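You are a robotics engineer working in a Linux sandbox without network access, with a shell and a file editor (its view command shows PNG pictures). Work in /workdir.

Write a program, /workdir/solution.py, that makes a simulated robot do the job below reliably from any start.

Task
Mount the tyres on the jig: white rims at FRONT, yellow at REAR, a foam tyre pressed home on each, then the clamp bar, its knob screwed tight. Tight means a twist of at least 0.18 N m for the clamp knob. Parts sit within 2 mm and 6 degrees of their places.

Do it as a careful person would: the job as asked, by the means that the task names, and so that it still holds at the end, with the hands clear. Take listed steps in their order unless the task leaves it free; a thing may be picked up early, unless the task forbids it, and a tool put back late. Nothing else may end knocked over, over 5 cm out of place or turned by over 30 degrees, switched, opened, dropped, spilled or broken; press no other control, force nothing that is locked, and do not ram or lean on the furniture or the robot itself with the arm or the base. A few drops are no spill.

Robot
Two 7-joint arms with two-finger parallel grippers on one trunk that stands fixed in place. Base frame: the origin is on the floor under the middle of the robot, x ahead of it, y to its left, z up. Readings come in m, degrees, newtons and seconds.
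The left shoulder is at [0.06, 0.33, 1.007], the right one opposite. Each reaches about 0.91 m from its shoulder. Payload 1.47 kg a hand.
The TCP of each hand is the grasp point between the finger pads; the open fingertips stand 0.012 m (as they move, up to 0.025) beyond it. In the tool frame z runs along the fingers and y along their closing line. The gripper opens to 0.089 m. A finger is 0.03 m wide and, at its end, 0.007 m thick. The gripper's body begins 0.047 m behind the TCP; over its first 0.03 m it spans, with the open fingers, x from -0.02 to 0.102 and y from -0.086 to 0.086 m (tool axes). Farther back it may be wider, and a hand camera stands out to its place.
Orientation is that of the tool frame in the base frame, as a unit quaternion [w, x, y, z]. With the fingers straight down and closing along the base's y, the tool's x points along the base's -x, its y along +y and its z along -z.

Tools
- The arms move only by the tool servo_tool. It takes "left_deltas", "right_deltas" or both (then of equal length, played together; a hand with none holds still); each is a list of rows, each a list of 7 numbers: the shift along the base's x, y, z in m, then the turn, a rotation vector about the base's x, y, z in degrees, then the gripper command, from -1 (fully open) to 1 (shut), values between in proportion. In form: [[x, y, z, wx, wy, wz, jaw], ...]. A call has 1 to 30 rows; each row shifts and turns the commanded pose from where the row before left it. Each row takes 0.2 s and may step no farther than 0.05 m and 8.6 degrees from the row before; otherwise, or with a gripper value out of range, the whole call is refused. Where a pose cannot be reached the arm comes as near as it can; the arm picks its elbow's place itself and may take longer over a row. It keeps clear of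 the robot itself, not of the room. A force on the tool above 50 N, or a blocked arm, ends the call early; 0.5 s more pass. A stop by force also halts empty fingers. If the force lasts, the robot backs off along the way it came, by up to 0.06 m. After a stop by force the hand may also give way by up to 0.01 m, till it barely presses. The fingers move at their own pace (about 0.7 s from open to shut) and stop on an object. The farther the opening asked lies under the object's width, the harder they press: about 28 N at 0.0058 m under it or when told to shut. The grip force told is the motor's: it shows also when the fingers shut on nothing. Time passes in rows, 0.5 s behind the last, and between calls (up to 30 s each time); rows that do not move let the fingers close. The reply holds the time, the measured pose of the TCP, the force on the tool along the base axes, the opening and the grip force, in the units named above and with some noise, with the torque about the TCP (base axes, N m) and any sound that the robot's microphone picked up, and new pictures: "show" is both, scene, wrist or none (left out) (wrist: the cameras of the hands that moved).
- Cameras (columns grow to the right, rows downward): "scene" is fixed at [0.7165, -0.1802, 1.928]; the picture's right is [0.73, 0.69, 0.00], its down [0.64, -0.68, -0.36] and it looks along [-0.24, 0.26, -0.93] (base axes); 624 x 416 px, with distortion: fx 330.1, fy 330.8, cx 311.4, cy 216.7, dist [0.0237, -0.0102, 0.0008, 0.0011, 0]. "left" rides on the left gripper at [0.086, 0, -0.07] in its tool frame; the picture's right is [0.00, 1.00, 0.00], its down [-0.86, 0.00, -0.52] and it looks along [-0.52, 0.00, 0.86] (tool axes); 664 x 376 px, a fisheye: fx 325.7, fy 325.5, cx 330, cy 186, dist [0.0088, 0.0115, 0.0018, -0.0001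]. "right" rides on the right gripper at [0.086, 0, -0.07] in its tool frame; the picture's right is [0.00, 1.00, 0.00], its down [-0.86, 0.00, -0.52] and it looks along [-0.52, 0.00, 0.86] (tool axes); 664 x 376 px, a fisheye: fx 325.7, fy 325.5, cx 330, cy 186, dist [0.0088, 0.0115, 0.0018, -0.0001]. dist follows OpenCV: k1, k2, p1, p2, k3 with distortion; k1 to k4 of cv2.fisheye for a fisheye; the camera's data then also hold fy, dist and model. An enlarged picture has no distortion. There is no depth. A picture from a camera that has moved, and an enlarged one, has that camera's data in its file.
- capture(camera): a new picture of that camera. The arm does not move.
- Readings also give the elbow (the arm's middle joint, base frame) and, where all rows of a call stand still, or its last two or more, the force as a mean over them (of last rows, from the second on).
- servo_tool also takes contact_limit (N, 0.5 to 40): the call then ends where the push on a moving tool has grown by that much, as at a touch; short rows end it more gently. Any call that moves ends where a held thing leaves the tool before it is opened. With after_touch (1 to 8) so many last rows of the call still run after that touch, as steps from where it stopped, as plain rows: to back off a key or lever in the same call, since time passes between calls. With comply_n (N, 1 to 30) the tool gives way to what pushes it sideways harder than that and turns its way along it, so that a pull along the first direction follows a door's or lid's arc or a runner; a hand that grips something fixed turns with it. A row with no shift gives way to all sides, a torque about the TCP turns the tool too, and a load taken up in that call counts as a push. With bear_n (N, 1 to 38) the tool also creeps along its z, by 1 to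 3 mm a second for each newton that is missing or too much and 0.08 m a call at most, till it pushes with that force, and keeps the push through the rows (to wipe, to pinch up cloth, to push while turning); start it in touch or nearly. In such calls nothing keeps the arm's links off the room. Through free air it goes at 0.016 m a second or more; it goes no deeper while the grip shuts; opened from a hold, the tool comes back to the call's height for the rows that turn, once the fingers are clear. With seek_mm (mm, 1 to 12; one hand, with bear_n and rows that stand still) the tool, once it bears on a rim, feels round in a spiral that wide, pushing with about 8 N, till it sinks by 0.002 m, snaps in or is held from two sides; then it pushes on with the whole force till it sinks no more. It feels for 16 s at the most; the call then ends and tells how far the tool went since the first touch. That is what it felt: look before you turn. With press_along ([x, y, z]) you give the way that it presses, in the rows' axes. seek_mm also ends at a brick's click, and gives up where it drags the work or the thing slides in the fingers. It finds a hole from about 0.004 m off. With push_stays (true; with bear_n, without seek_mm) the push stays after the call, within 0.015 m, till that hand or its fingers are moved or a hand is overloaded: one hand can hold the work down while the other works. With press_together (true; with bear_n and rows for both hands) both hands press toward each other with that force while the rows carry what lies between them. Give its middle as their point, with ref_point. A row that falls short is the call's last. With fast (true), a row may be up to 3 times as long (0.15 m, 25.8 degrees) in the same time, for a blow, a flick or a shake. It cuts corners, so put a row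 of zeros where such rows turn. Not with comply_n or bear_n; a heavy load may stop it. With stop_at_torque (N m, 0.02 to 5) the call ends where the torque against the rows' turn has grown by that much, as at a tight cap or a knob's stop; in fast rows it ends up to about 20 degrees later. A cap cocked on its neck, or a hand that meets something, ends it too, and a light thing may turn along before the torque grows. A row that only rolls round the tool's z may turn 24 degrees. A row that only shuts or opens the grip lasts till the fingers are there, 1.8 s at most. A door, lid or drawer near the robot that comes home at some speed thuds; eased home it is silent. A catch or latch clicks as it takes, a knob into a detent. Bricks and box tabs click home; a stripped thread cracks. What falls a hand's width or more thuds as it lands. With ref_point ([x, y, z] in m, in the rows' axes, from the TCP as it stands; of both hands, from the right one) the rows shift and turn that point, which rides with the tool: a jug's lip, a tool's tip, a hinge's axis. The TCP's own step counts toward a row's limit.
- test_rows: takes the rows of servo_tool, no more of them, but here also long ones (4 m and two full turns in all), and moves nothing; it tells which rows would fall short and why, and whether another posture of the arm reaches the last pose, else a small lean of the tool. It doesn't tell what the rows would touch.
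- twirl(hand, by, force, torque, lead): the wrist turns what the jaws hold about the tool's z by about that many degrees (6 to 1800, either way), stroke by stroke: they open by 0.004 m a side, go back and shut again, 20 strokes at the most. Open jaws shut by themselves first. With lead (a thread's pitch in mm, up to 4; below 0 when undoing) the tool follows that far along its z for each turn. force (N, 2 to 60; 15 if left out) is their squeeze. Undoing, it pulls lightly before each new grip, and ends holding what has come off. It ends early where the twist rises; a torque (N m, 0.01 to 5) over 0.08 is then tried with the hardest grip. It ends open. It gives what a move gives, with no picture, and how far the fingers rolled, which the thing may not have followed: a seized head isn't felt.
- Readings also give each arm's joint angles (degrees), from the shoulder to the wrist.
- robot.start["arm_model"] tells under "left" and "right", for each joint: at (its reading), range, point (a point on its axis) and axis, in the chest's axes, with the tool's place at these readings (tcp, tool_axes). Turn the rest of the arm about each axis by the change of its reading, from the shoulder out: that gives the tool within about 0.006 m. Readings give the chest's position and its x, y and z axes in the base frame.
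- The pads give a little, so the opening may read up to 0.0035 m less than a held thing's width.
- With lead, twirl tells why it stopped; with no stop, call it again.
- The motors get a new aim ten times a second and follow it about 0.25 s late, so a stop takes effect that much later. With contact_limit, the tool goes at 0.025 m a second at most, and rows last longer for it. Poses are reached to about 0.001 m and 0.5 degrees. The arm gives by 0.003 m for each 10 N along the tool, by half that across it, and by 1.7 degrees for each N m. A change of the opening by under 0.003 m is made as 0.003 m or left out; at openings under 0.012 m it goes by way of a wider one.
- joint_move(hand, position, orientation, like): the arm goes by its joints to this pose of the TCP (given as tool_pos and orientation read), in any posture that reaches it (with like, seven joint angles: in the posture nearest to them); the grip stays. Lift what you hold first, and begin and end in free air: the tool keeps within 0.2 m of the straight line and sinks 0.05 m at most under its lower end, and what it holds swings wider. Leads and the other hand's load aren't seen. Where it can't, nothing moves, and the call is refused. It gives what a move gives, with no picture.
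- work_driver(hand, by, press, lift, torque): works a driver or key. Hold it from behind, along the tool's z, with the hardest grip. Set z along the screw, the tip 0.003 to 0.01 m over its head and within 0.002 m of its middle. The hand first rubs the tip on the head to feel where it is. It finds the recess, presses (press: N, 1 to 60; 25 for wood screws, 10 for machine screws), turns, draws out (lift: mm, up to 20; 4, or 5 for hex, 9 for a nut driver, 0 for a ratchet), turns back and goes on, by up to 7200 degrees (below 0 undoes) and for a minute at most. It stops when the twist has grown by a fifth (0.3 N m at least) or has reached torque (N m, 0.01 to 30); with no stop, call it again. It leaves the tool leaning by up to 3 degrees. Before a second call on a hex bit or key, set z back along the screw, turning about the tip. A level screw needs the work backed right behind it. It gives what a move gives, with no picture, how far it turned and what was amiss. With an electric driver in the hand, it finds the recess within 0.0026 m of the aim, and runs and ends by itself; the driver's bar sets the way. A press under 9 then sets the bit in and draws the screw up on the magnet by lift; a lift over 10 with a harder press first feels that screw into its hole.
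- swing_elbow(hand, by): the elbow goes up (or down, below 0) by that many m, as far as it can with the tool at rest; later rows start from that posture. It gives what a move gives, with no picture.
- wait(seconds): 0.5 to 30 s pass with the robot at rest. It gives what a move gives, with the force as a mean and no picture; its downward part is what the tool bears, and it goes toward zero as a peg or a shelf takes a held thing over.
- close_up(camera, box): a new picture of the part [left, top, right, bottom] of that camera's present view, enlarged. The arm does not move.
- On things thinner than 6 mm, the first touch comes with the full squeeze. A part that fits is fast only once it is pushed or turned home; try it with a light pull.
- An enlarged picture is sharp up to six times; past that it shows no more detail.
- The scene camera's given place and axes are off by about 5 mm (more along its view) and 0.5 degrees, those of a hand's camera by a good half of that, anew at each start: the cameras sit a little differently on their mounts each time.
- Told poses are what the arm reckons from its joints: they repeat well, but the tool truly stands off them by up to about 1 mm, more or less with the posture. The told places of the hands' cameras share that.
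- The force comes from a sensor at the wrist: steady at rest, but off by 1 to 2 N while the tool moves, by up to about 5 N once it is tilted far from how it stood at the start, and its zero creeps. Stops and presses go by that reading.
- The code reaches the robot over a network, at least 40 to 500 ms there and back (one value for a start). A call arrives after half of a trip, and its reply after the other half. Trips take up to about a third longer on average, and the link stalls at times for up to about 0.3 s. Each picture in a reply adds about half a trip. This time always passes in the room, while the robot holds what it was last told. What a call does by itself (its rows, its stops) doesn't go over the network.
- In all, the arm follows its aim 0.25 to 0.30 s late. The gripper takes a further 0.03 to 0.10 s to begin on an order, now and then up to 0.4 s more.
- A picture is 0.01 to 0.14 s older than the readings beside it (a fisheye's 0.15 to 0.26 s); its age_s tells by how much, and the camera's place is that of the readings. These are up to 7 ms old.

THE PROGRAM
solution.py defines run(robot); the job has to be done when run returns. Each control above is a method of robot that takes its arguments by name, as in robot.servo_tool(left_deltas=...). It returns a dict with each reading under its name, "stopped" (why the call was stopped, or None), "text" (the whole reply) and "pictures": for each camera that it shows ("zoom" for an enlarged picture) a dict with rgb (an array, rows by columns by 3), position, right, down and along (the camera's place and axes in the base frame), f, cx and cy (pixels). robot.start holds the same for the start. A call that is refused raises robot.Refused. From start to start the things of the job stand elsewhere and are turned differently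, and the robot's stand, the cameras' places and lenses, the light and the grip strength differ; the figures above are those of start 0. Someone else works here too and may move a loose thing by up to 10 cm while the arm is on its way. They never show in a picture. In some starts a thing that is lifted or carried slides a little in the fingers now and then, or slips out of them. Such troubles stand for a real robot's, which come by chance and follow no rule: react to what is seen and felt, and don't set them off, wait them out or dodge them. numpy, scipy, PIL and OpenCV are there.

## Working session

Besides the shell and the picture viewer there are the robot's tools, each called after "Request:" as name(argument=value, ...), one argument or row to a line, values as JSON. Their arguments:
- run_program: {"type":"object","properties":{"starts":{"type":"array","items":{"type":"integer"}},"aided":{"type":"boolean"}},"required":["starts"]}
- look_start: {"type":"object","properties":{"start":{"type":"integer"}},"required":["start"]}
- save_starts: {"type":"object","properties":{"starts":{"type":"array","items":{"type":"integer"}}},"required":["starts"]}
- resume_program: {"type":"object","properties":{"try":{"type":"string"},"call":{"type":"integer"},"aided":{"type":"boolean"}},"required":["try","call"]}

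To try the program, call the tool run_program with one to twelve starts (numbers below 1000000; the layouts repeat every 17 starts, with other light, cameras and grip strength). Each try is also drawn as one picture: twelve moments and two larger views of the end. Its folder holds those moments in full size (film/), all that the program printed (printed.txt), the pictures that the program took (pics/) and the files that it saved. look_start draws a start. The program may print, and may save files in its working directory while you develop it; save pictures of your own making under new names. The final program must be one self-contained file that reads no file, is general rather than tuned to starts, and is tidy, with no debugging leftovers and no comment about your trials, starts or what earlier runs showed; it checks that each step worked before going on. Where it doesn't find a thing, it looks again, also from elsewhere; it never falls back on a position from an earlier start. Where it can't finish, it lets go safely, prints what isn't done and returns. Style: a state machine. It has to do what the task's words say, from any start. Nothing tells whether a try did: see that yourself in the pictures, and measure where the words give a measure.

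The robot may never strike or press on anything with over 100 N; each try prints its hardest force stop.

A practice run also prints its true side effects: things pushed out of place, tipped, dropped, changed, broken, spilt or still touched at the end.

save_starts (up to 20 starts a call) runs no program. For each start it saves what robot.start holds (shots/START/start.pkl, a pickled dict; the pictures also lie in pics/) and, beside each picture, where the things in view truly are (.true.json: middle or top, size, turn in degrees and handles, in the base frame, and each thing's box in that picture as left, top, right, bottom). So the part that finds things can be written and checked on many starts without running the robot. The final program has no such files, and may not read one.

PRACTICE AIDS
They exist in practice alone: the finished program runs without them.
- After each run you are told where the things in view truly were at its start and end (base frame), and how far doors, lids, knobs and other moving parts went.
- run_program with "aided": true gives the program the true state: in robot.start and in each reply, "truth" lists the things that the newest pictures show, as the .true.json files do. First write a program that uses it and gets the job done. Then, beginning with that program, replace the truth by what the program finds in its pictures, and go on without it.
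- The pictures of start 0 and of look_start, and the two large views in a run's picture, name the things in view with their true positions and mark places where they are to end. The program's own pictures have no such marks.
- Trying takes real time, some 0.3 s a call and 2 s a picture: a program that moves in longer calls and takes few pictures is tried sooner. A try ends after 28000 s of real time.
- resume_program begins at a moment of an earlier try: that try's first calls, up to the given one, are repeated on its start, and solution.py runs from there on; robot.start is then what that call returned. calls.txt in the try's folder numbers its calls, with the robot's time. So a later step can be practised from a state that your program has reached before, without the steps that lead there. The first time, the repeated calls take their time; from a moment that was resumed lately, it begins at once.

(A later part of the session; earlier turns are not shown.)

```bash
cd /workdir; cat src/a_head.py src/b_things.py src/c_view.py
```

```text
"""Mount four rims, four foam tyres, the clamp bar and its knob on the tyre jig.

Each hand camera is calibrated on the jig's lettering. Every part is then found,
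picked up, measured in the fingers against that lettering, lowered by feel and
checked. Lengths are in metres, angles in degrees, poses are 4 x 4 matrices.
"""
import copy
import enum
import functools
import heapq
import itertools
from dataclasses import dataclass, replace

import cv2
import numpy as np
from scipy.fft import fft2, ifft2
from scipy.ndimage import maximum_filter
from scipy.optimize import least_squares
from scipy.spatial.transform import Rotation

MM = 1e-3


class Trouble(Exception):
    """A step did not work."""


# ---------------------------------------------------------------- geometry

def turn(vector):
    return Rotation.from_rotvec(vector, degrees=True).as_matrix()


def turn_vector(matrix):
    return Rotation.from_matrix(matrix).as_rotvec(degrees=True)


def spin(angle):
    return turn([0, 0, angle])


def wrap(angle, period=360):
    return (angle + period / 2) % period - period / 2


def pose(place, axes=np.eye(3)):
    result = np.eye(4)
    result[:3, :3], result[:3, 3] = axes, place
    return result


def carry(frame, points):
    """Points of a frame, in the frame's parent."""
    return np.asarray(points) @ frame[:3, :3].T + frame[:3, 3]


def raised(frame, height):
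    return pose([0, 0, height]) @ frame


def turned_about(frame, vector, point):
    matrix = turn(vector)
    return pose(point - matrix @ point, matrix) @ frame


def between(corners, stride, sweep, pivot=(0, 0, 0)):
    """Poses from corner to corner, in which the point pivot moves along straight lines."""
    for start, end in itertools.pairwise(corners):
        swing = heading_of(end) - heading_of(start)
        rest = turn_vector(start[:3, :3].T @ spin(-swing) @ end[:3, :3])
        origin, way = carry(start, pivot), carry(end, pivot) - carry(start, pivot)
        count = int(max(np.linalg.norm(way) / stride, np.hypot(swing, np.linalg.norm(rest)) / sweep)) + 1
        for share in np.arange(1, count + 1) / count:
            axes = spin(swing * share) @ start[:3, :3] @ turn(rest * share)
            yield pose(origin + way * share - axes @ pivot, axes)


def heading_of(frame):
    return np.degrees(np.arctan2(frame[1, 0], frame[0, 0]))


def tilt_of(frame):
    return np.degrees(np.arccos(np.clip(frame[2, 2], -1, 1)))


def apart(first, second):
    """Level distance between two poses."""
    return np.linalg.norm(first[:2, 3] - second[:2, 3])


def attitude(heading, lean):
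    """Tool axes: the camera stands toward heading and the fingers lean that way."""
    return spin(heading) @ turn([0, -lean, 0]) @ np.diag([1.0, -1.0, -1.0])


def lean_of(tool):
    return np.degrees(np.arctan2(tool[2, 0], -tool[2, 2]))


# ---------------------------------------------------------------- the things

# An edge shows from above, from below or from outside; a deep one only through the part's mouth.
UP, DOWN, OUT, DEEP = 1, 2, 4, 8


def circle(radius, height, count, shows=UP, middle=(0, 0)):
    """Rows of an outline: point (mm), counterclockwise tangent, from where it shows."""
    angle = (np.arange(count) + 0.5) * 2 * np.pi / count
    cos, sin, one = np.cos(angle), np.sin(angle), np.ones(count)
    return np.column_stack([middle[0] + radius * cos, middle[1] + radius * sin, height * one,
                            -sin, cos, 0 * one, shows * one])


def line(start, end, count, shows):
    rest = np.r_[np.subtract(end, start) / np.linalg.norm(np.subtract(end, start)), shows]
    return np.column_stack([np.linspace(start, end, count), np.tile(rest, (count, 1))])


@dataclass(frozen=True, eq=False)
class Shape:
    """A part's measures. Its frame lies in the middle of its underside."""
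    outline: np.ndarray
    height: float
    width: float            # between the fingers
    mouth: float            # radius of the opening through which deep edges show
    rings: tuple            # radii of the top face's edges
    core: tuple             # radius and height (mm) of a circle within its material
    symmetry: float         # it looks the same when turned by this much; 0 if round
    reversible: bool        # either face may be up
    floor: float            # the fingertips stay this far above its underside
    bite: float             # from the fingertips to the middle of the grip
    grips: tuple            # shifts of the grip (mm), the best first
    length: float = 0.0     # of its straight middle line, along its x
    sink: float = 0.0       # for a thin part the fingers feel this much deeper, till they meet the bench

    def hull(self):
        """Points on its underside and top."""
        ring = circle(self.width / 2, 0, 12)[:, :3]
        along = np.linspace(-0.5, 0.5, int(self.length / 0.03) + 1) * self.length
        return np.vstack([ring * scale + [x, 0, z] for x in along for z in (0, self.height) for scale in (1, 0.4)])

    def plain(self):
        """A round shape without the holes that lie off its axis."""
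        coaxial = np.abs((self.outline[:, :2] * self.outline[:, 3:5]).sum(1)) < 1e-6
        return replace(self, outline=self.outline[coaxial], symmetry=0)


RIM = Shape(
    outline=np.vstack(
        [circle(23.8, 26, 60, UP | OUT), circle(22.53, 26, 60), circle(2.46, 18.86, 12, UP | DEEP),
         circle(27, 0, 60, DOWN | OUT), circle(27, 1.52, 60, OUT), circle(22.53, 0, 60, DOWN)]
        + [circle(4.35, 18.86, 20, UP | DOWN | DEEP, spin(60 * k)[:2, 0] * 15.54) for k in range(6)]),
    height=26 * MM, width=50 * MM, mouth=22.5 * MM, rings=(22.5, 24.5), core=(9, 18),
    symmetry=60, reversible=False, floor=5 * MM, bite=9 * MM, grips=((0, 0, 0), (0, 0, 9)))
TYRE = Shape(
    outline=np.vstack(
        [circle(radius, height, 60, shows) for radius in (26.16, 29.5) for height, shows in ((24, UP), (0, DOWN))]
        + [circle(25.14, height, 60, UP | DOWN | DEEP) for height in (1, 23)]
        + [circle(31, height, 60, OUT) for height in (1.5, 22.5)]),
    height=24 * MM, width=62 * MM, mouth=26.1 * MM, rings=(25.5, 30.5), core=(28, 22),
    symmetry=0, reversible=True, floor=4 * MM, bite=9 * MM, grips=((0, 0, 0), (0, 0, 10)))
BAR = Shape(
    outline=np.vstack(
        [edge for height, face in ((9.9, UP), (0.1, DOWN)) for side in (-1, 1) for edge in (
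            line([side * 165, side * 10.95, height], [side * -165, side * 10.95, height], 67, face | OUT),
            line([side * 169.8, side * -7, height], [side * 169.8, side * 7, height], 8, face | OUT),
            circle(3.3, height, 20, face, (side * 162, 0)))]
        + [circle(3.6, 9.8, 40, UP), circle(3.6, 0.2, 40, DOWN)]),
    height=10 * MM, width=22 * MM, mouth=0.0, rings=(), core=(7, 7),
    symmetry=180, reversible=True, floor=2 * MM, bite=4 * MM, length=318 * MM, sink=6 * MM,
    grips=((0, 0, 0), (30, 0, 0), (-30, 0, 0), (55, 0, 0), (-55, 0, 0)))
KNOB = Shape(
    outline=np.vstack(
        [circle(14.6, 20, 90, UP | OUT), circle(3.78, 20, 24), circle(3.26, 19.47, 24, UP | DEEP),
         circle(14.6, 6.1, 24, DOWN), circle(9.5, 0, 40, DOWN), circle(2.6, 0, 12, DOWN)]),
    height=20 * MM, width=30 * MM, mouth=3.8 * MM, rings=(14.6,), core=(9, 17),
    symmetry=0, reversible=False, floor=4 * MM, bite=9 * MM, grips=((0, 0, 0), (0, 0, 9)))
SHAPES = {'white rim': RIM, 'yellow rim': RIM, 'foam tyre': TYRE, 'clamp bar': BAR, 'clamp knob': KNOB}

# The jig's frame lies on its plate at the foot of the stud, with y toward FRONT.
PLATE_SIZE = (340 * MM, 80 * MM)
PLATE_MIDDLE = -4.5 * MM
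PLATE_HEIGHT = 12 * MM
STUD_TOP, PIN_TOP, AXLE_TOP, WHEEL_TOP = 49.5 * MM, 39.5 * MM, 22 * MM, 26 * MM
PIN_Y = 162 * MM
PEGS = {'FRONT outer': 124.3 * MM, 'FRONT inner': 46.1 * MM,
        'REAR inner': -46.1 * MM, 'REAR outer': -124.3 * MM}
THREAD_PITCH, THREAD_LENGTH = 1 * MM, 6 * MM
# FRONT, TYRE JIG and REAR: the centroid (mm) and area (square mm) of the letters that stand alone.
LETTERS = np.array([
    [-37.00, 106.00, 39], [-37.58, 96.24, 56], [-37.92, 85.57, 53], [-37.94, 75.23, 49],
    [-36.64, 65.97, 32], [-38.19, 6.90, 34], [-38.44, 0.04, 30], [-38.77, -10.05, 20],
    [-38.42, -13.81, 12], [-38.54, -19.01, 31], [-37.62, -69.79, 57], [-37.98, -79.25, 51],
    [-38.32, -89.79, 47], [-37.62, -99.75, 57]])
LETTER_POINTS = np.column_stack([LETTERS[:, :2] * MM, np.zeros(len(LETTERS))])
LETTER_ROW = np.array([-38 * MM, 0, 0])
BENCH_HEIGHT = 0.82     # only to rectify the first pictures; the calibration measures it


def lifted_onto(floor, shape, frame):
    """A part's frame, raised as far as the part would reach under the floor."""
    return raised(frame, max(0, floor - carry(frame, shape.hull)[:, 2].min()))


@dataclass(eq=False)
class Part:
    name: str
    frame: np.ndarray
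    astray: bool = False    # it has been handled or searched for, and may lie anyhow

    @property
    def shape(self):
        return SHAPES[self.name]

    @property
    def middle(self):
        return carry(self.frame, [0, 0, self.shape.height / 2])

    @property
    def top(self):
        return carry(self.frame, self.shape.hull)[:, 2].max()

    @property
    def bottom(self):
        return 2 * self.middle[2] - self.top

    def overlaps(self, other):
        return np.linalg.norm((self.middle - other.middle)[:2]) < 0.35 * (self.shape.width + other.shape.width)


# ---------------------------------------------------------------- pictures

class View:
    """An enlarged, undistorted picture and its camera."""

    def __init__(self, picture):
        self.rgb = np.ascontiguousarray(picture['rgb'])
        self.eye = np.array(picture['position'], float)
        self.axes = Rotation.from_matrix([picture[k] for k in ('right', 'down', 'along')]).as_matrix()
        self.focal = np.array([picture['f'], picture.get('fy', picture['f'])])
        self.centre = np.array([picture['cx'], picture['cy']]) - 0.5

    def corrected(self, mount):
        """The same view with the camera shifted (mm) and turned in its own axes."""
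        view = copy.copy(self)
        view.eye = self.eye + self.axes.T @ mount[:3] * MM
        view.axes = turn(mount[3:]) @ self.axes
        return view

    def pixels(self, points, shifts=None):
        """Where points show; with shifts, a row of them for each shift."""
        seen = (points - self.eye) @ self.axes.T
        if shifts is not None:
            seen = seen + (shifts @ self.axes.T)[:, None]
        return seen[..., :2] / np.maximum(seen[..., 2:], 1e-4) * self.focal + self.centre

    def shows(self, pixels, margin=3):
        return ((pixels > margin) & (pixels < np.array(self.rgb.shape[1::-1]) - margin)).all(-1)

    def on_level(self, pixels, height):
        slope = (pixels - self.centre) / self.focal
        rays = np.concatenate([slope, np.ones_like(slope[..., :1])], -1) @ self.axes
        return self.eye + rays * (height - self.eye[2]) / rays[..., 2:]

    def pixel_size(self, point):
        return max((point - self.eye) @ self.axes[2], 0.02) / self.focal[0]

    def plan(self, frame, half_size, cell):
        """The picture laid onto the plane of a frame, and the frame's points for its cells."""
        x, y = np.meshgrid(*[np.arange(-half, half, cell) for half in half_size])
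        points = np.dstack([x, y, np.zeros_like(x)])
        blur = max(0.4 * cell / self.pixel_size(frame[:3, 3]), 0.3)
        smooth = cv2.GaussianBlur(self.rgb.astype(np.float32), (0, 0), blur)
        return sample(smooth, self.pixels(carry(frame, points))), points

    def tone(self):
        return tone_of(self.rgb)

    def edges(self):
        return edge_field(self.tone)

    def blurred_edges(self, blur):
        return cv2.GaussianBlur(self.edges, (0, 0), blur)


def sample(image, pixels):
    pixels = pixels.astype(np.float32)
    return cv2.remap(image, pixels[..., 0], pixels[..., 1], cv2.INTER_LINEAR)


def tone_of(rgb):
    return cv2.GaussianBlur(np.sqrt(rgb.astype(np.float32) + 4), (0, 0), 0.8)


def edge_field(tone):
    """Each pixel's edge normal as a doubled angle; clear edges have length 1, faint or not."""
    across, down = cv2.Sobel(tone, -1, 1, 0), cv2.Sobel(tone, -1, 0, 1)
    energy = (across ** 2 + down ** 2).sum(2)
    grain = np.median(energy[energy > 1e-6]) if (energy > 1e-6).any() else 1.0
    field = np.dstack([(across ** 2 - down ** 2).sum(2), (2 * across * down).sum(2)])
    return (field / (energy + 4 * grain)[..., None]).astype(np.float32)


def best_slab(field, points, size, flank):
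    """Where a map is high on an oblong and low all round it: (contrast, place, heading)."""
    cell = points[0, 1, 0] - points[0, 0, 0]
    length, width, flank = (int(round(x / cell)) | 1 for x in (*size, flank))
    rows, columns = field.shape
    side = int(np.hypot(rows, columns))
    best = (-np.inf, None, 0)
    for heading in np.arange(-90, 90, 1.5):
        warp = cv2.getRotationMatrix2D((columns / 2, rows / 2), heading, 1)
        warp[:, 2] += (side - columns) / 2, (side - rows) / 2
        level = cv2.warpAffine(field, warp, (side, side))
        thirds = cv2.blur(level, (length // 3 | 1, width))
        inside = np.minimum.reduce([np.roll(thirds, k * (length // 3), 1) for k in (-1, 0, 1)])
        sides, ends = cv2.blur(level, (length, flank)), cv2.blur(level, (flank, width))
        sides = np.maximum(*[np.roll(sides, k * ((width + flank) // 2), 0) for k in (-1, 1)])
        ends = sum(np.roll(ends, k * ((length + flank) // 2), 1) for k in (-1, 1))
        _, contrast, _, at = cv2.minMaxLoc(inside - sides - 0.1 * ends)
        if contrast > best[0]:
            cells = cv2.invertAffineTransform(warp) @ [*at, 1]
            best = (contrast, points[0, 0] + np.r_[cells * cell, 0], heading)
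    return best


# ---------------------------------------------------------------- finding the jig

def spot_jig(view):
    """The rough frame of the blue plate, or None."""
    level = pose(view.on_level(np.array(view.rgb.shape[1::-1]) / 2, BENCH_HEIGHT + PLATE_HEIGHT))
    rgb, points = view.plan(level, (0.55, 0.55), 3 * MM)
    blue = rgb[..., 2] - rgb[..., 0] / 2
    contrast, place, heading = best_slab(np.clip(blue / 70 - 1, 0, 1), points, PLATE_SIZE, 15 * MM)
    if contrast < 0.25:
        return None
    return pose(carry(level, place), spin(wrap(heading - 90, 180))) @ pose([-PLATE_MIDDLE, 0, 0])


def read_letters(view, jig, slack):
    """The letters seen within slack of their expected places: (indices, pixels)."""
    cell = 0.15 * MM
    rgb, points = view.plan(jig @ pose(LETTER_ROW), (slack + 9 * MM, slack + 116 * MM), cell)
    red = rgb[..., 0]
    ground = cv2.morphologyEx(red, cv2.MORPH_OPEN, np.ones((21, 21)))
    paint = cv2.dilate(red - ground, np.ones((21, 21)))
    mask = (red - ground > paint / 2) & (paint > 20)
    _, _, stats, centroids = cv2.connectedComponentsWithStats(mask.astype(np.uint8))
    blobs = points[0, 0] + LETTER_ROW + np.column_stack([centroids * cell, np.zeros(len(stats))])
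    ratio = (stats[:, 4] * (cell / MM) ** 2)[:, None] / LETTERS[:, 2]
    blob, letter = np.nonzero((np.abs(np.log(ratio + 1e-9)) < 0.25)
                              & (stats[:, 2:4].max(1) * cell < 13 * MM)[:, None]
                              & (np.linalg.norm(blobs[:, None] - LETTER_POINTS, axis=2) < slack))
    # Any two matches fix a shift, turn and scale; keep the one that most others agree with.
    seen, known = blobs[blob] @ [1, 1j, 0], LETTER_POINTS[letter] @ [1, 1j, 0]
    first, second = np.nonzero(letter[:, None] < letter)
    factor = (seen[second] - seen[first]) / (known[second] - known[first])
    agree = np.abs(seen[first, None] + factor[:, None] * (known - known[first, None]) - seen) < 0.6 * MM
    agree &= (np.abs(factor - 1) < 0.01 + 3 * slack)[:, None]
    chosen = agree[agree.sum(1).argmax()] if agree.any() else []
    return letter[chosen], view.pixels(carry(jig, blobs[blob[chosen]]))


def fit_jig(readings, jig, leeway, mount_leeway=1e-3):
    """The jig's frame and the camera's mounting error that explain the letters read.

    readings: (view, indices, pixels); leeway: how far (mm) the jig may lie from its guess.
    """
    def frame(x):
        return pose(jig[:3, 3] + x[:3] * MM, spin(x[3]) @ jig[:3, :3])

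    def misses(x):
        places = carry(frame(x), LETTER_POINTS)
        return np.concatenate([(view.corrected(x[4:]).on_level(pixels, places[0, 2])
                                - places[letters])[:, :2].ravel() / MM
                               for view, letters, pixels in readings])

    spread = np.r_[leeway * np.array([1, 1, 0.7, 0.2]), mount_leeway * np.array([1, 1, 1, 0.1, 0.1, 0.1])]
    x = least_squares(lambda x: np.r_[misses(x * spread) / 0.2, x], np.zeros(10), loss='soft_l1').x * spread
    return frame(x), x[4:], np.median(np.abs(misses(x)))
```

```bash
cd /workdir; cat src/d_parts.py src/e_arm.py
```

```text
# ---------------------------------------------------------------- finding the parts

WELL_SEEN = 0.7     # support that proves a part to be there
STILL_SEEN = 0.55   # that which confirms one that is expected
SEEN_BY_ALL = 0.5   # and that which proves one if it is reached from three sides


def outline_seen(view, shape, frame):
    """The outline's points that the camera can see (part's frame), their pixels and edge normals."""
    points, tangents, shows = shape.outline[:, :3] * MM, shape.outline[:, 3:6], shape.outline[:, 6].astype(int)
    sight = carry(np.linalg.inv(frame), view.eye) - points
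    above = sight[:, 2] > 0
    crossing = points + sight * ((shape.height * above - points[:, 2]) / (sight[:, 2] + 1e-12))[:, None]
    outside = sight[:, 0] * tangents[:, 1] > sight[:, 1] * tangents[:, 0]
    pixels = view.pixels(carry(frame, points))
    visible = (view.shows(pixels) & (shows & (np.where(above, UP, DOWN) | outside * OUT) > 0)
               & ((shows & DEEP == 0) | (np.linalg.norm(crossing[:, :2], axis=1) < shape.mouth - 0.4 * MM)))
    along = view.pixels(carry(frame, points + tangents * 0.1 * MM)) - pixels
    normals = along[:, ::-1] * [1, -1] / (np.linalg.norm(along, axis=1, keepdims=True) + 1e-9)
    return points[visible], pixels[visible], normals[visible]


def doubled(normals):
    return np.column_stack([normals[:, 0] ** 2 - normals[:, 1] ** 2, 2 * normals.prod(1)])


def support(view, field, shape, frame, shifts=np.zeros((1, 3))):
    """For each shift of the part, how well the picture's edges bear its outline out (1 at best)."""
    points, _, normals = outline_seen(view, shape, frame)
    if len(points) < 0.15 * len(shape.outline):
        return np.zeros(len(shifts))
    found = sample(field, view.pixels(carry(frame, points), shifts))
    return found.reshape(len(shifts), -1) @ doubled(normals).astype(np.float32).ravel() / len(points)


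def nearest_edges(view, pixels, normals, window):
    """For each outline pixel the likeliest edge along its normal, and whether there is one."""
    offsets = np.arange(-window - 1, window + 1.01, 0.5)
    profile = sample(view.tone, pixels[:, None] + normals[:, None] * offsets[:, None])
    slope = np.linalg.norm(profile[:, 2:] - profile[:, :-2], axis=2)
    before, at, after = slope[:, :-2], slope[:, 1:-1], slope[:, 2:]
    merit = np.sqrt(at) * np.exp(-0.5 * (offsets[2:-2] / (0.6 * window)) ** 2)
    merit *= (at > before) & (at >= after) & (at > 0.1)
    exact = offsets[2:-2] + 0.25 * (before - after) / np.minimum(before - 2 * at + after, -1e-6)
    best = exact[np.arange(len(pixels)), merit.argmax(1)]
    return pixels + normals * best[:, None], merit.max(1) > 0


def grid(spans, steps):
    """All points, steps apart, of a box round zero."""
    sides = [np.arange(-(span // step), span // step + 1) * step for span, step in np.broadcast(spans, steps)]
    return np.stack(np.meshgrid(*sides), -1).reshape(-1, len(sides))


def locate(views, shape, guess, leeway, heading=0.0):
    """Fit a part to pictures: (frame, support).

    leeway: how far it may be off its guess along (mm) and about its own axes, turned to face heading.
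    That about its z follows from its shape.
    """
    facing = spin(heading - heading_of(guess))
    axes, middle = guess[:3, :3] @ facing, carry(guess, [0, 0, shape.height / 2])
    leeway = np.r_[leeway, 3 if shape.length else shape.symmetry / 2 + 1e-3]
    spread = np.mean(((shape.outline[:, :3] - [0, 0, shape.height / 2 / MM]) @ facing) ** 2, axis=0)
    per_mm = np.r_[1, 1, 1, np.degrees(1.6 / np.sqrt(spread.sum() - spread))]
    pixel = views[0].pixel_size(middle) / MM
    finest = max(0.8, 1.5 * pixel)

    def frame(x):
        return pose(axes @ x[:3] * MM) @ turned_about(guess, axes @ x[3:], middle)

    def candidates(x, spans, count):
        """The best places on a grid; where that has to be coarse, each is searched again more finely."""
        step = finest
        while np.prod(2 * (spans // (step * per_mm)) + 1) > 12000:
            step *= 1.2
        shifts, turns = x[:3] + grid(spans[:3], step), x[3:] + grid(spans[3:], step * per_mm[3:])
        fields = [view.blurred_edges(round(0.5 * step / pixel, 1)) for view in views]
        scores = np.array([sum(support(view, field, shape, frame(np.r_[0, 0, 0, t]), shifts @ axes.T * MM)
                               for view, field in zip(views, fields)) for t in turns])
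        for _ in range(count):
            t, s = np.unravel_index(scores.argmax(), scores.shape)
            scores[:, np.linalg.norm(shifts - shifts[s], axis=1) < 1.9 * step] = -np.inf
            x = np.r_[shifts[s], turns[t]]
            yield from [x] if step == finest else candidates(x, np.minimum(spans, 0.85 * step * per_mm), 1)

    def refined(x):
        for window in (4, 3, 2, 2):
            matches = []
            for view in views:
                points, pixels, normals = outline_seen(view, shape, frame(x))
                if len(points):
                    edges, found = nearest_edges(view, pixels, normals, window)
                    matches.append((view, points[found], edges[found], normals[found]))

            def misses(x):
                tried = frame(x)
                off = np.concatenate([[], *(((view.pixels(carry(tried, points)) - edges) * normals).sum(1)
                                            for view, points, edges, normals in matches)]) * 5 / window
                return np.r_[np.sign(off) * np.sqrt(np.log1p(off ** 2)), x / leeway]

            x = least_squares(misses, x, max_nfev=8).x
        return frame(x), np.mean([support(view, view.edges, shape, frame(x)) for view in views])

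    return max(map(refined, candidates(np.zeros(6), leeway, 3)), key=lambda fit: fit[1])


def has_colour(name, rgb, ground):
    """Which pixels have a part's colour; ground is the bench's brightness."""
    red, green, blue = np.moveaxis(rgb, -1, 0)
    if name == 'yellow rim':
        return blue < 0.72 * np.minimum(red, green)
    if name == 'clamp knob':
        return np.maximum(green, blue) < 0.8 * red
    grey = rgb.min(-1) > 0.72 * rgb.max(-1)
    return grey & (green < 1.6 * ground if name == 'foam tyre' else green > 1.15 * ground)


def name_by_colour(view, shape, frame):
    """The name that suits a fitted part's colour, or None."""
    rings = carry(frame, circle(*shape.core, 40)[:, :3] * MM), frame[:3, 3] + circle(60 * MM, 0, 60)[:, :3]
    face, around = (np.median(sample(view.rgb, view.pixels(ring[None]))[0], axis=0) for ring in rings)
    return next((name for name in SHAPES if SHAPES[name] is shape and has_colour(name, face, around[1])), None)


def likely_places(view, shape, area, half_size):
    """Rough frames of whatever resembles a shape on an area of the bench."""
    level = raised(area, shape.height)
    if shape is BAR:
        rgb, points = view.plan(level, half_size, 2 * MM)
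        grey = rgb.min(2)
        ground = np.median(grey[grey > 0]) if grey.any() else 1.0
        contrast, place, heading = best_slab(np.clip(2 * grey / ground - 2.3, 0, 1), points,
                                             (BAR.length + BAR.width, BAR.width), 6 * MM)
        return [area @ pose(place, spin(heading))] if contrast > 0.15 else []
    rgb, points = view.plan(level, half_size, 1 * MM)
    field = edge_field(tone_of(rgb))
    spots = grid([34, 34], 1).reshape(69, 69, 2) @ [1, 1j]
    kernel = sum(np.exp(-0.5 * (np.abs(spots) - radius) ** 2) for radius in shape.rings)
    kernel = kernel * np.exp(2j * np.angle(spots)) / kernel.sum()
    match = cv2.filter2D(field[..., 0], -1, kernel.real) + cv2.filter2D(field[..., 1], -1, kernel.imag)
    peaks = (match == cv2.dilate(match, np.ones((25, 25)))) & (match > 0.25)
    return [area @ pose(place) for place in points[peaks][np.argsort(-match[peaks])[:10]]]


def find_parts(view, shapes, area, half_size):
    """The parts that stand on an area of the bench. Of two in one place the earlier shape wins."""
    found = []
    for shape in shapes:
        fits = [locate([view], shape, guess, (9, 9, 1, 0.3, 0.3))
                for guess in likely_places(view, shape, area, half_size) if name_by_colour(view, shape, guess)]
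        for frame, score in sorted(fits, key=lambda fit: -fit[1]):
            part = Part(name_by_colour(view, shape, frame), frame)
            if part.name and score > WELL_SEEN and not any(part.overlaps(other) for other in found):
                found.append(part)
    return found


def faces(frame):
    """Which of six ways a frame's z points."""
    return np.r_[frame[:3, 2], -frame[:3, 2]].argmax()


def likely_poses(view, name, point):
    """Rough frames of whatever resembles a round part, at any tilt, at about the height of a point."""
    shape, size = SHAPES[name].plain, 192
    scale = size / len(view.rgb)
    spectrum = fft2(cv2.resize(view.blurred_edges(round(0.6 / scale, 1)), (size, size)).view(np.complex64)[..., 0])
    rgb = cv2.resize(view.rgb, (size, size), interpolation=cv2.INTER_AREA)
    coloured = maximum_filter(has_colour(name, rgb, np.median(rgb[..., 1])),
                              int(shape.width / view.pixel_size(point) * scale))
    cells = np.dstack(np.meshgrid(np.arange(size), np.arange(size)))
    rays = view.on_level((cells + 0.5) / scale - 0.5, point[2]) - view.eye
    rays /= np.linalg.norm(rays, axis=2, keepdims=True)
    tilts = [spin(137.5 * k) @ turn([0, np.degrees(np.arccos(1 - k / 140)), 0])
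             for k in range(140 if shape.reversible else 280)]
    # One picture can mistake which way a part faces, so each way keeps its own best matches.
    best, which, frames = np.zeros((6, size, size)), np.zeros((6, size, size), int), []
    for distance in np.linalg.norm(point - view.eye) * 1.08 ** np.arange(-3, 4):
        possible = coloured & (np.abs(view.eye[2] + distance * rays[..., 2] - point[2]) < 35 * MM)
        for axes in tilts if possible.any() else []:
            frames.append(pose(view.eye + distance * view.axes[2], axes) @ pose([0, 0, -shape.height / 2]))
            _, pixels, normals = outline_seen(view, shape, frames[-1])
            kernel = np.zeros((size, size), np.complex64)
            np.add.at(kernel, tuple(np.round((pixels - view.centre) * scale).astype(int).T[::-1]),
                      doubled(normals) @ [1, 1j])
            kernel /= np.maximum(np.abs(kernel), 1)
            match = ifft2(spectrum * fft2(kernel).conj()).real * possible / (np.abs(kernel).sum() + 1) ** 0.7
            way = faces(axes)
            which[way][match > best[way]] = len(frames) - 1
            best[way] = np.maximum(best[way], match)
    peaks = (best == maximum_filter(best, (1, 9, 9))) & (best > 0)
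    matches = zip(best[peaks], which[peaks], rays[np.nonzero(peaks)[1:]].tolist())
    return [turned_about(frames[k], np.degrees(np.cross(view.axes[2], ray)), view.eye)
            for _, k, ray in heapq.nlargest(80, matches)]


def likely_bars(views, point):
    """Rough frames of the bar at any height, from where two cameras see its middle line."""
    lines = [(view.eye, carry(frame, [[-0.1, 0, BAR.height], [0.1, 0, BAR.height]]) - view.eye)
             for view in views for frame in likely_places(view, BAR, pose(point), (0.3, 0.3))]
    for (eye, sights), (other_eye, other_sights) in itertools.combinations(lines, 2):
        normal = np.cross(*other_sights)
        ends = eye + sights * ((other_eye - eye) @ normal / (sights @ normal))[:, None]
        if np.abs(ends[:, 2] - point[2]).max() < 0.08:
            x, y, z = ends[1] - ends[0]
            axes = spin(np.degrees(np.arctan2(y, x))) @ turn([0, -np.degrees(np.arctan2(z, np.hypot(x, y))), 0])
            yield pose(ends.mean(0), axes) @ pose([0, 0, -BAR.height])


def find_stray(views, name, point, known, floor):
    """A part of this name, other than the known ones, that lies near a point at any tilt; or None."""
    shape = SHAPES[name]

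    def is_new(frame):
        """Whether it lies neither in the floor nor in or under a known part, and has the right colour."""
        part = Part(name, frame)
        return (part.bottom > floor - 12 * MM
                and all(part.middle[2] - other.middle[2] > (15 * MM if other.shape is shape else -7 * MM)
                        for other in known if part.overlaps(other))
                and sum(name_by_colour(view, shape, frame) == name for view in views) > len(views) / 2)

    def slid(view, frame):
        """A frame moved along one camera's line of sight to where all pictures bear it out best."""
        shifts = np.outer(np.linspace(-0.2, 0.2, 81), Part(name, frame).middle - view.eye)
        scores = sum(support(other, other.blurred_edges(3), shape.plain, frame, shifts) for other in views)
        return scores.max(), pose(shifts[scores.argmax()]) @ frame

    if shape is BAR:
        fits = [locate(views, shape, guess, (25, 6, 12, 90, 5), heading_of(guess))
                for guess in likely_bars(views, point)]
    else:
        guesses = [slid(view, frame) for view in views for frame in likely_poses(view, name, point)]
        guesses = [frame for _, frame in sorted(guesses, key=lambda guess: -guess[0]) if is_new(frame)]
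        ways = [faces(frame) for frame in guesses]
        fits = [locate(views, shape.plain, frame, (4, 4, 4, 16, 16))
                for rank, frame in enumerate(guesses) if rank < 8 or ways[:rank].count(ways[rank]) < 2]
        fits = [locate(views, shape, frame, (1, 1, 1, 1, 1)) for frame, score in fits if score > SEEN_BY_ALL]
    for frame, _ in sorted(fits, key=lambda fit: -fit[1]):
        if all(support(view, view.edges, shape, frame) > SEEN_BY_ALL for view in views) and is_new(frame):
            if shape.reversible and tilt_of(frame) > 90:
                frame = frame @ pose([0, 0, shape.height], turn([180, 0, 0]))
            return Part(name, lifted_onto(floor, shape, frame), astray=True)
    return None

# ---------------------------------------------------------------- the arms

FULL_OPENING = 88.9 * MM
FINGER_HALF_WIDTH = 15 * MM
WRIST = (0.076, 0.247)      # its centre lies this far off the tool's axis and behind the TCP
ARM_REACH = 0.642           # from the shoulder to the wrist's centre
ROLL_RANGE = 150            # of the last joint, with some to spare
STIFFNESS = 1.7 / MM        # upright, in newtons


def finger_length(opening):
    """How far the fingertips stand beyond the TCP; they swing on links."""
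    return np.sqrt(0.055 ** 2 - (opening / 2 - 0.009) ** 2) - 0.030


class Arm:
    def __init__(self, robot, name):
        self.robot, self.name = robot, name
        self.side = 1 if name == 'left' else -1
        self.shoulder = np.array([0.06, 0.33 * self.side, 1.007])
        self.asked = FULL_OPENING
        self.snaps = 0
        self.note(robot.start)
        self.lens = robot.start['pictures'][name]
        told = View(self.lens)
        self.camera = np.linalg.inv(self.tool) @ pose(told.eye, told.axes.T)
        self.mount = np.zeros(6)    # the camera's mounting error
        self.jig = None             # the jig's frame by this arm's reckoning
        self.parked = False

    def note(self, reply):
        w, x, y, z = reply[self.name + '_orientation']
        self.tool = pose(reply[self.name + '_tool_pos'], Rotation.from_quat([x, y, z, w]).as_matrix())
        self.force = np.array(reply[self.name + '_force'])
        self.torque = np.array(reply[self.name + '_wrist_torque'])
        self.opening = reply[self.name + '_opening']
        self.joints = np.array(reply[self.name + '_joint angles'])
        self.stopped = reply.get('stopped')
        self.snaps += 'snap' in reply.get('text', '').partition('heard:')[2]

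    @property
    def bench(self):
        """The bench's frame under the stud."""
        return raised(self.jig, -PLATE_HEIGHT)

    @property
    def contorted(self):
        """Whether the posture has wandered toward the ends of the joints."""
        return np.abs(self.joints[[0, 2, 4]]).max() > 100 or self.joints[3] < 10

    def bearing(self, place):
        return np.degrees(np.arctan2(*(place - self.shoulder)[1::-1]))

    def stretch(self, tool):
        """How far a tool pose lies beyond the arm's reach; below 0 within it."""
        x, y, z = carry(np.linalg.inv(tool), self.shoulder)
        return np.hypot(np.hypot(x, y) - WRIST[0], z + WRIST[1]) - ARM_REACH

    def reaches(self, tool):
        """Whether the arm takes a tool pose with room left for corrections."""
        headings = heading_of(tool) - np.array([0, self.bearing(tool[:3, 3])])
        return self.stretch(tool) < -8 * MM and np.abs(headings).max() < ROLL_RANGE

    def within_reach(self, tool, spare=0.0):
        """The pose, drawn level toward the shoulder as far as needed."""
        inward = -spin(self.bearing(tool[:3, 3]))[:, 0]
        for shift in np.arange(0, 0.5, 2 * MM):
            drawn = pose(inward * shift) @ tool
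            if self.stretch(drawn) <= -spare:
                return drawn
        raise Trouble(f'the {self.name} arm is too short')

    def send(self, steps, settle=1, **limits):
        """Play rows of shift and turn; False if something stopped them."""
        self.parked = False
        jaw = float(np.clip(1 - 2 * self.asked / FULL_OPENING, -1, 1))
        rows = [[*map(float, step), jaw] for step in [*steps, *np.zeros((settle, 6))]]
        for first in range(0, len(rows), 30):
            self.note(self.robot.servo_tool(**{self.name + '_deltas': rows[first:first + 30]}, **limits))
            if self.stopped:
                return False
        return True

    def follow(self, goals, stride=0.04, pivot=(0, 0, 0), **limits):
        """Go through poses; False if something stopped the move."""
        tools = [self.tool, *map(self.within_reach, between([self.tool, *goals], stride, 8, pivot))]
        return self.send([np.r_[there[:3, 3] - here[:3, 3], turn_vector(there[:3, :3] @ here[:3, :3].T)]
                          for here, there in itertools.pairwise(tools)], **limits)

    def go(self, *goals, within=4 * MM, lever=0.04, **options):
        """Go through poses in free air, and repeat the last till all within lever of the TCP is near enough."""
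        for _ in range(5):
            if not self.follow(goals, **options):
                raise Trouble(f'the {self.name} arm was {self.stopped}')
            if np.linalg.norm(self.force) > 15:
                raise Trouble(f'the {self.name} arm has met something')
            goals = goals[-1:]
            shift = (goals[0][:3, 3] - self.tool[:3, 3]) * [1, 1, 0.5]
            swing = np.radians(turn_vector(goals[0][:3, :3] @ self.tool[:3, :3].T)) * [0.04, 0.04, lever]
            miss = max(np.linalg.norm(shift), np.linalg.norm(swing))
            if miss < within:
                return
        if miss > 4 * MM:
            raise Trouble(f'the {self.name} arm falls short of its goal')

    def bear(self, force):
        """Move up or down till the upward force on the tool is about this."""
        for _ in range(4):
            missing = force - self.force[2]
            if abs(missing) < 1.5:
                return
            rows = int(abs(missing) / 3) + 1
            self.send([np.r_[0, 0, -missing / STIFFNESS / rows, 0, 0, 0]] * rows)

    def twist(self, axis):
        """The torque on the tool about the upright through a point."""
        return self.torque[2] + np.cross(self.tool[:3, 3] - axis, self.force)[2]

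    def grip(self, opening):
        self.asked = opening
        self.send([np.zeros(6)] * 2)

    def holds(self, width):
        return self.asked < width and abs(self.opening - width) < 5 * MM

    def look(self, point, radius):
        """An enlarged picture of a ball round a point."""
        seen = carry(np.linalg.inv(self.tool @ self.camera), point)
        aside = np.hypot(*seen[:2]) + 1e-9
        middle = [self.lens['cx'], self.lens['cy']] + self.lens['f'] * np.arctan2(aside, seen[2]) * seen[:2] / aside
        size = np.array(self.lens['rgb'].shape[1::-1])
        half = int(np.clip(self.lens['f'] * np.arctan2(radius, np.linalg.norm(seen)), 60, size[1] // 2))
        middle = np.clip(middle, half, size - half).astype(int)
        reply = self.robot.close_up(camera=self.name, box=[*(middle - half).tolist(), *(middle + half).tolist()])
        return View(reply['pictures']['zoom']).corrected(self.mount)

    def viewpoint(self, point, distance, heading, lean):
        """The tool pose from which the camera looks at a point."""
        axes = attitude(heading, lean)
        return self.within_reach(pose(point - axes @ carry(self.camera, [0, 0, distance]), axes), 10 * MM)

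    def rest_pose(self):
        return pose([0.32, 0.47 * self.side, 1.1], attitude(-30 * self.side, 0))

    def unfold(self):
        """Take the rest pose with the elbow up and the last joint near its middle."""
        rest = self.rest_pose()
        bearing = self.bearing(rest[:3, 3])
        x, y, z, w = Rotation.from_matrix(rest[:3, :3]).as_quat().tolist()
        like = [-bearing * self.side, 0, 0, 110, 0, 80, (heading_of(rest) - bearing) * self.side]
        try:
            self.note(self.robot.joint_move(hand=self.name, position=rest[:3, 3].tolist(),
                                            orientation=[w, x, y, z], like=[float(q) for q in like]))
        except self.robot.Refused:
            self.go(rest, within=0.02)
        self.parked = True

    def rise(self, height):
        if self.tool[2, 3] < height:
            self.go(self.within_reach(raised(self.tool, height - self.tool[2, 3])), within=0.03)

    def park(self):
        if not self.parked:
            self.rise(1.0)
            self.go(self.rest_pose(), within=np.inf)
            self.unfold()
```

```bash
cd /workdir; cat src/f_plan.py
```

```text
# ---------------------------------------------------------------- planning

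PLAY = 8 * MM           # the fingers open this much wider than a part
HOVER = 15 * MM         # under empty fingers
HEADROOM = 10 * MM      # under carried parts
LANE = 85 * MM          # they travel at least this far in front of the stud
CROWDED_FROM = 0.14     # this far behind the jig other things may stand
LEANS = (-20, 55)       # that the hand can take close to the bench
AWKWARD, HOPELESS = 12, 50      # costs of a plan


@dataclass(frozen=True)
class Step:
    name: str
    where: str
    y: float
    seat: float         # height of the part's underside above the plate in the end,
    entry: float        # and when it first meets the jig
    proud: float = 0.0  # it rests this far above its seat till it is pressed or screwed home

    def frame(self, jig):
        return jig @ pose([0, self.y, self.seat], spin(90))

    def __str__(self):
        return f'{self.name} on the {self.where}'


STEPS = (
    [Step('white rim' if y > 0 else 'yellow rim', f'{peg} peg', y, 0, AXLE_TOP) for peg, y in PEGS.items()]
    + [Step('foam tyre', f'{peg} rim', y, 1.5 * MM, WHEEL_TOP, 1 * MM) for peg, y in PEGS.items()]
    + [Step('clamp bar', 'wheels', 0, WHEEL_TOP, STUD_TOP),
       Step('clamp knob', 'stud', 0, WHEEL_TOP + BAR.height, STUD_TOP, THREAD_LENGTH)])


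@dataclass
class Plan:
    cost: float
    arm: Arm
    part: Part
    grip: np.ndarray    # the tool in the part's frame
    goal: np.ndarray    # the part's frame when it is let go
    final: bool = True  # else it is only stood on the bench, to be taken anew


def aligned(frame, like, symmetry):
    """A part's frame, turned as near to the heading of another as its symmetry allows."""
    angle = heading_of(np.linalg.inv(frame) @ like)
    return frame @ pose([0, 0, 0], spin(angle - wrap(angle, symmetry) if symmetry else angle))


def grip_pose(shape, heading, lean):
    """The tool in the frame of the part that it holds."""
    axes = attitude(heading, lean)
    short = shape.floor + shape.bite * abs(axes[2, 2]) + FINGER_HALF_WIDTH * abs(axes[2, 0])
    middle = short if abs(lean) <= 90 else shape.height - short
    return pose([0, 0, middle] - axes[:, 2] * (finger_length(shape.width) - shape.bite), axes)


@functools.cache
def hand_points(opening):
    """Points on the fingers, knuckles, body and camera, in the tool's frame."""
    inner, tip = opening / 2 / MM, finger_length(opening) / MM
    pieces = [(np.linspace(-15, 15, 5), (inner, inner + 8.5), tip - np.linspace(0, 40, 5)),
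              ((-15, 0, 15), [inner + 17], [tip - 42]),
              ((-20, 20), np.linspace(0, inner + 42, 4), [-47]),
              ((60, 102), (0, 45), [-47])]
    half = np.array([point for piece in pieces for point in itertools.product(*piece)]) * MM
    return np.vstack([half, half * [1, -1, 1]])


def obstacles(jig, parts):
    """Upright rounded blocks: the frame on top, the half size of the core, the radius round it."""
    blocks = [(jig @ pose([PLATE_MIDDLE, 0, 0]), (PLATE_SIZE[1] / 2, PLATE_SIZE[0] / 2), 0)]
    posts = [(0, STUD_TOP), (PIN_Y, PIN_TOP), (-PIN_Y, PIN_TOP)] + [(y, AXLE_TOP) for y in PEGS.values()]
    blocks += [(jig @ pose([0, y, top]), (0, 0), 4 * MM) for y, top in posts]
    return blocks + [(pose([*part.middle[:2], part.top], spin(heading_of(part.frame))),
                      (part.shape.length / 2, 0), part.shape.width / 2) for part in parts]


def distances(points, blocks):
    """How far points lie beside, and how far above, each block."""
    beside, above = [], []
    for frame, half_size, radius in blocks:
        local = carry(np.linalg.inv(frame), points)
        beyond = np.abs(local[..., :2]) - half_size
        beside.append(np.linalg.norm(np.maximum(beyond, 0), axis=-1) + np.minimum(beyond.max(-1), 0) - radius)
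        above.append(local[..., 2])
    return np.array(beside), np.array(above)


def clearance(clouds, blocks):
    """For each cloud of points, its distance from the nearest block."""
    return np.maximum(*distances(clouds, blocks)).min((0, -1))


def above(arm, tool, part):
    """A tool pose, lifted along the fingers' faces till they clear the part and the jig."""
    lift = max(part.top, arm.jig[2, 3] + STUD_TOP) + HOVER - carry(tool, hand_points(part.shape.width))[:, 2].min()
    up = [0, 0, 1] - tool[:3, 1] * tool[2, 1]
    return pose(up / up[2] * max(lift, 0)) @ tool


def route(arm, end, points, blocks):
    """Tool poses that take points on the tool along the jig's near side, low over all in their way."""
    lane = [pose([min(0, arm.jig[0, 3] - LANE - tool[0, 3]), 0, 0]) @ tool
            for tool in (arm.tool, end) if apart(arm.tool, end) > 60 * MM]
    tools = [arm.tool, *between([arm.tool, *lane, end], 0.035, 7.5)]
    clouds = np.array([carry(tool, points) for tool in tools])
    beside, over = distances(clouds, blocks)
    over = np.minimum(np.where(beside < 15 * MM, over, np.inf).min(0), clouds[..., 2] - arm.bench[2, 3] - RIM.height)
    heights = maximum_filter(np.array(tools)[:, 2, 3] + HEADROOM - over.min(1), 3)
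    return [raised(tool, height - tool[2, 3]) for tool, height in zip(tools, heights)]


class Planner:
    """Finds the least awkward ways for one arm to handle one part among the others."""

    def __init__(self, arm, part, others, failed):
        self.arm, self.part, self.shape = arm, part, part.shape
        self.blocks = obstacles(arm.jig, others)
        self.failed = failed    # tool poses at which something went wrong
        self.turns = np.arange(0, 360, 180 if part.shape.length else 7.5)

    def grips(self, lean, shift):
        return np.array([pose(np.array(shift) * MM) @ grip_pose(self.shape, t, lean) for t in self.turns])

    def costs(self, tools):
        """How awkward each tool pose is; infinite where the arm can't take it and lift from it."""
        arm = self.arm
        points = np.array([carry(tool, hand_points(self.shape.width + PLAY)) for tool in tools])
        room = clearance(points, self.blocks) / MM
        overhang = (points[..., 0].max(1) - arm.jig[0, 3] - CROWDED_FROM) / MM
        slopes = np.abs(tools[:, 2, 1])     # of the closing line
        costs = (np.maximum(8 - room, 0) ** 2 / 8 + np.maximum(overhang, 0) / 5 + 20 * slopes
                 + np.linalg.norm(tools[:, :3, 3] - arm.shoulder, axis=1))
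        for other in self.failed:
            costs += 1.5 * (np.abs(tools - other)[:, :3].max(1) < [0.3, 0.3, 0.3, 0.02]).all(1)
        free = (room > 1) & (points[..., 2].min(1) > arm.bench[2, 3]) & (slopes < 0.35)
        return np.where([clear and LEANS[0] - 1 < lean_of(tool) < LEANS[1] + 1
                         and arm.reaches(tool) and arm.reaches(above(arm, tool, self.part))
                         for tool, clear in zip(tools, free)], costs, np.inf)

    def mounting(self, target):
        """The plan that brings the part straight to a target frame."""
        arm, shape, turns = self.arm, self.shape, self.turns
        source = aligned(self.part.frame, target, shape.symmetry)
        unsuited = (turns[:, None] - turns) % (360 if shape.length else shape.symmetry or 7.5) != 0
        inward = np.sign(arm.jig[1, 3] - target[1, 3] - 10 * MM * arm.side)
        best = Plan(np.inf, arm, self.part, None, None)
        for lean, shift in itertools.product(range(0, 41, 10), shape.grips):
            base_cost = lean / 8 + np.linalg.norm(shift) ** 0.5
            if base_cost >= best.cost:
                continue
            grips = self.grips(lean, shift)
            picks, places = source @ grips, target @ grips
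            # With the camera toward the jig's middle the lettering shows beside the part.
            place_costs = self.costs(places) + 1 - places[:, 1, 0] * inward
            swings = np.subtract.outer(*[[heading_of(tool) for tool in tools] for tools in (picks, places)])
            costs = base_cost + self.costs(picks)[:, None] + place_costs + np.abs(swings) / 200
            costs[unsuited] = np.inf
            i, j = np.unravel_index(costs.argmin(), costs.shape)
            if costs[i, j] < best.cost:
                grip = np.linalg.inv(self.part.frame) @ picks[i]
                best = Plan(costs[i, j], arm, self.part, grip, places[j] @ np.linalg.inv(grip))
        return best

    def parking(self, grip, cost=0.0):
        """The plan that stands the part, held so, on a free spot as upright as the hand allows."""
        arm, hull = self.arm, self.shape.hull
        axes = attitude(-90 * arm.side, np.clip(lean_of(grip), *LEANS)) @ grip[:3, :3].T
        lowest = (np.vstack([hull, carry(grip, hand_points(self.shape.width + PLAY))]) @ axes[2]).min()
        spots = arm.bench[:3, 3] + [-0.115, 0, 0.1 * MM - lowest] + grid([0.015, 0.3, 0], [0.015, 0.05, 1])
        frames = np.array([pose(spot, axes) for spot in spots])
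        room = distances(np.array([carry(frame, hull) for frame in frames]), self.blocks)[0].min((0, -1)) / MM
        costs = (np.minimum(self.costs(frames @ grip), HOPELESS) + np.maximum(20 - room, 0) / 2
                 + 4 * np.linalg.norm(spots - arm.bench[:3, 3], axis=1))
        goal = frames[costs.argmin()]
        return Plan(cost + costs.min(), arm, self.part, grip, goal, final=False)

    def righting(self):
        """The plan that takes the part as it lies and parks it."""
        options = []
        for lean, shift in itertools.product(range(-170, 171, 10), self.shape.grips):
            grips = self.grips(lean, shift)
            costs = (self.costs(self.part.frame @ grips) + np.linalg.norm(shift) ** 0.5
                     + abs(lean - np.clip(lean, *LEANS)) / 6 + abs(lean) / 40)
            options.append((costs.min(), grips[costs.argmin()]))
        cost, grip = min(options, key=lambda option: option[0])
        return self.parking(grip, cost)

    def dragging(self):
        """The short level shift after which the part has room and is best taken."""
        part = self.part
        tools = pose([*part.middle[:2], part.bottom], spin(heading_of(part.frame))) @ self.grips(0, (0, 0, 0))

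        def cost(shift):
            beside, over = distances(carry(part.frame, self.shape.hull) + shift, self.blocks)
            room = np.where(over < -3 * MM, beside, np.inf).min() / MM
            grip_cost = self.costs(pose(shift) @ tools).min()
            return min(grip_cost, HOPELESS) - min(room, 20) + (shift[0] + np.linalg.norm(shift)) / MM / 10

        return min((shift for shift in grid([0.031, 0.031, 0], [0.015, 0.015, 1]) if shift.any()), key=cost)
```

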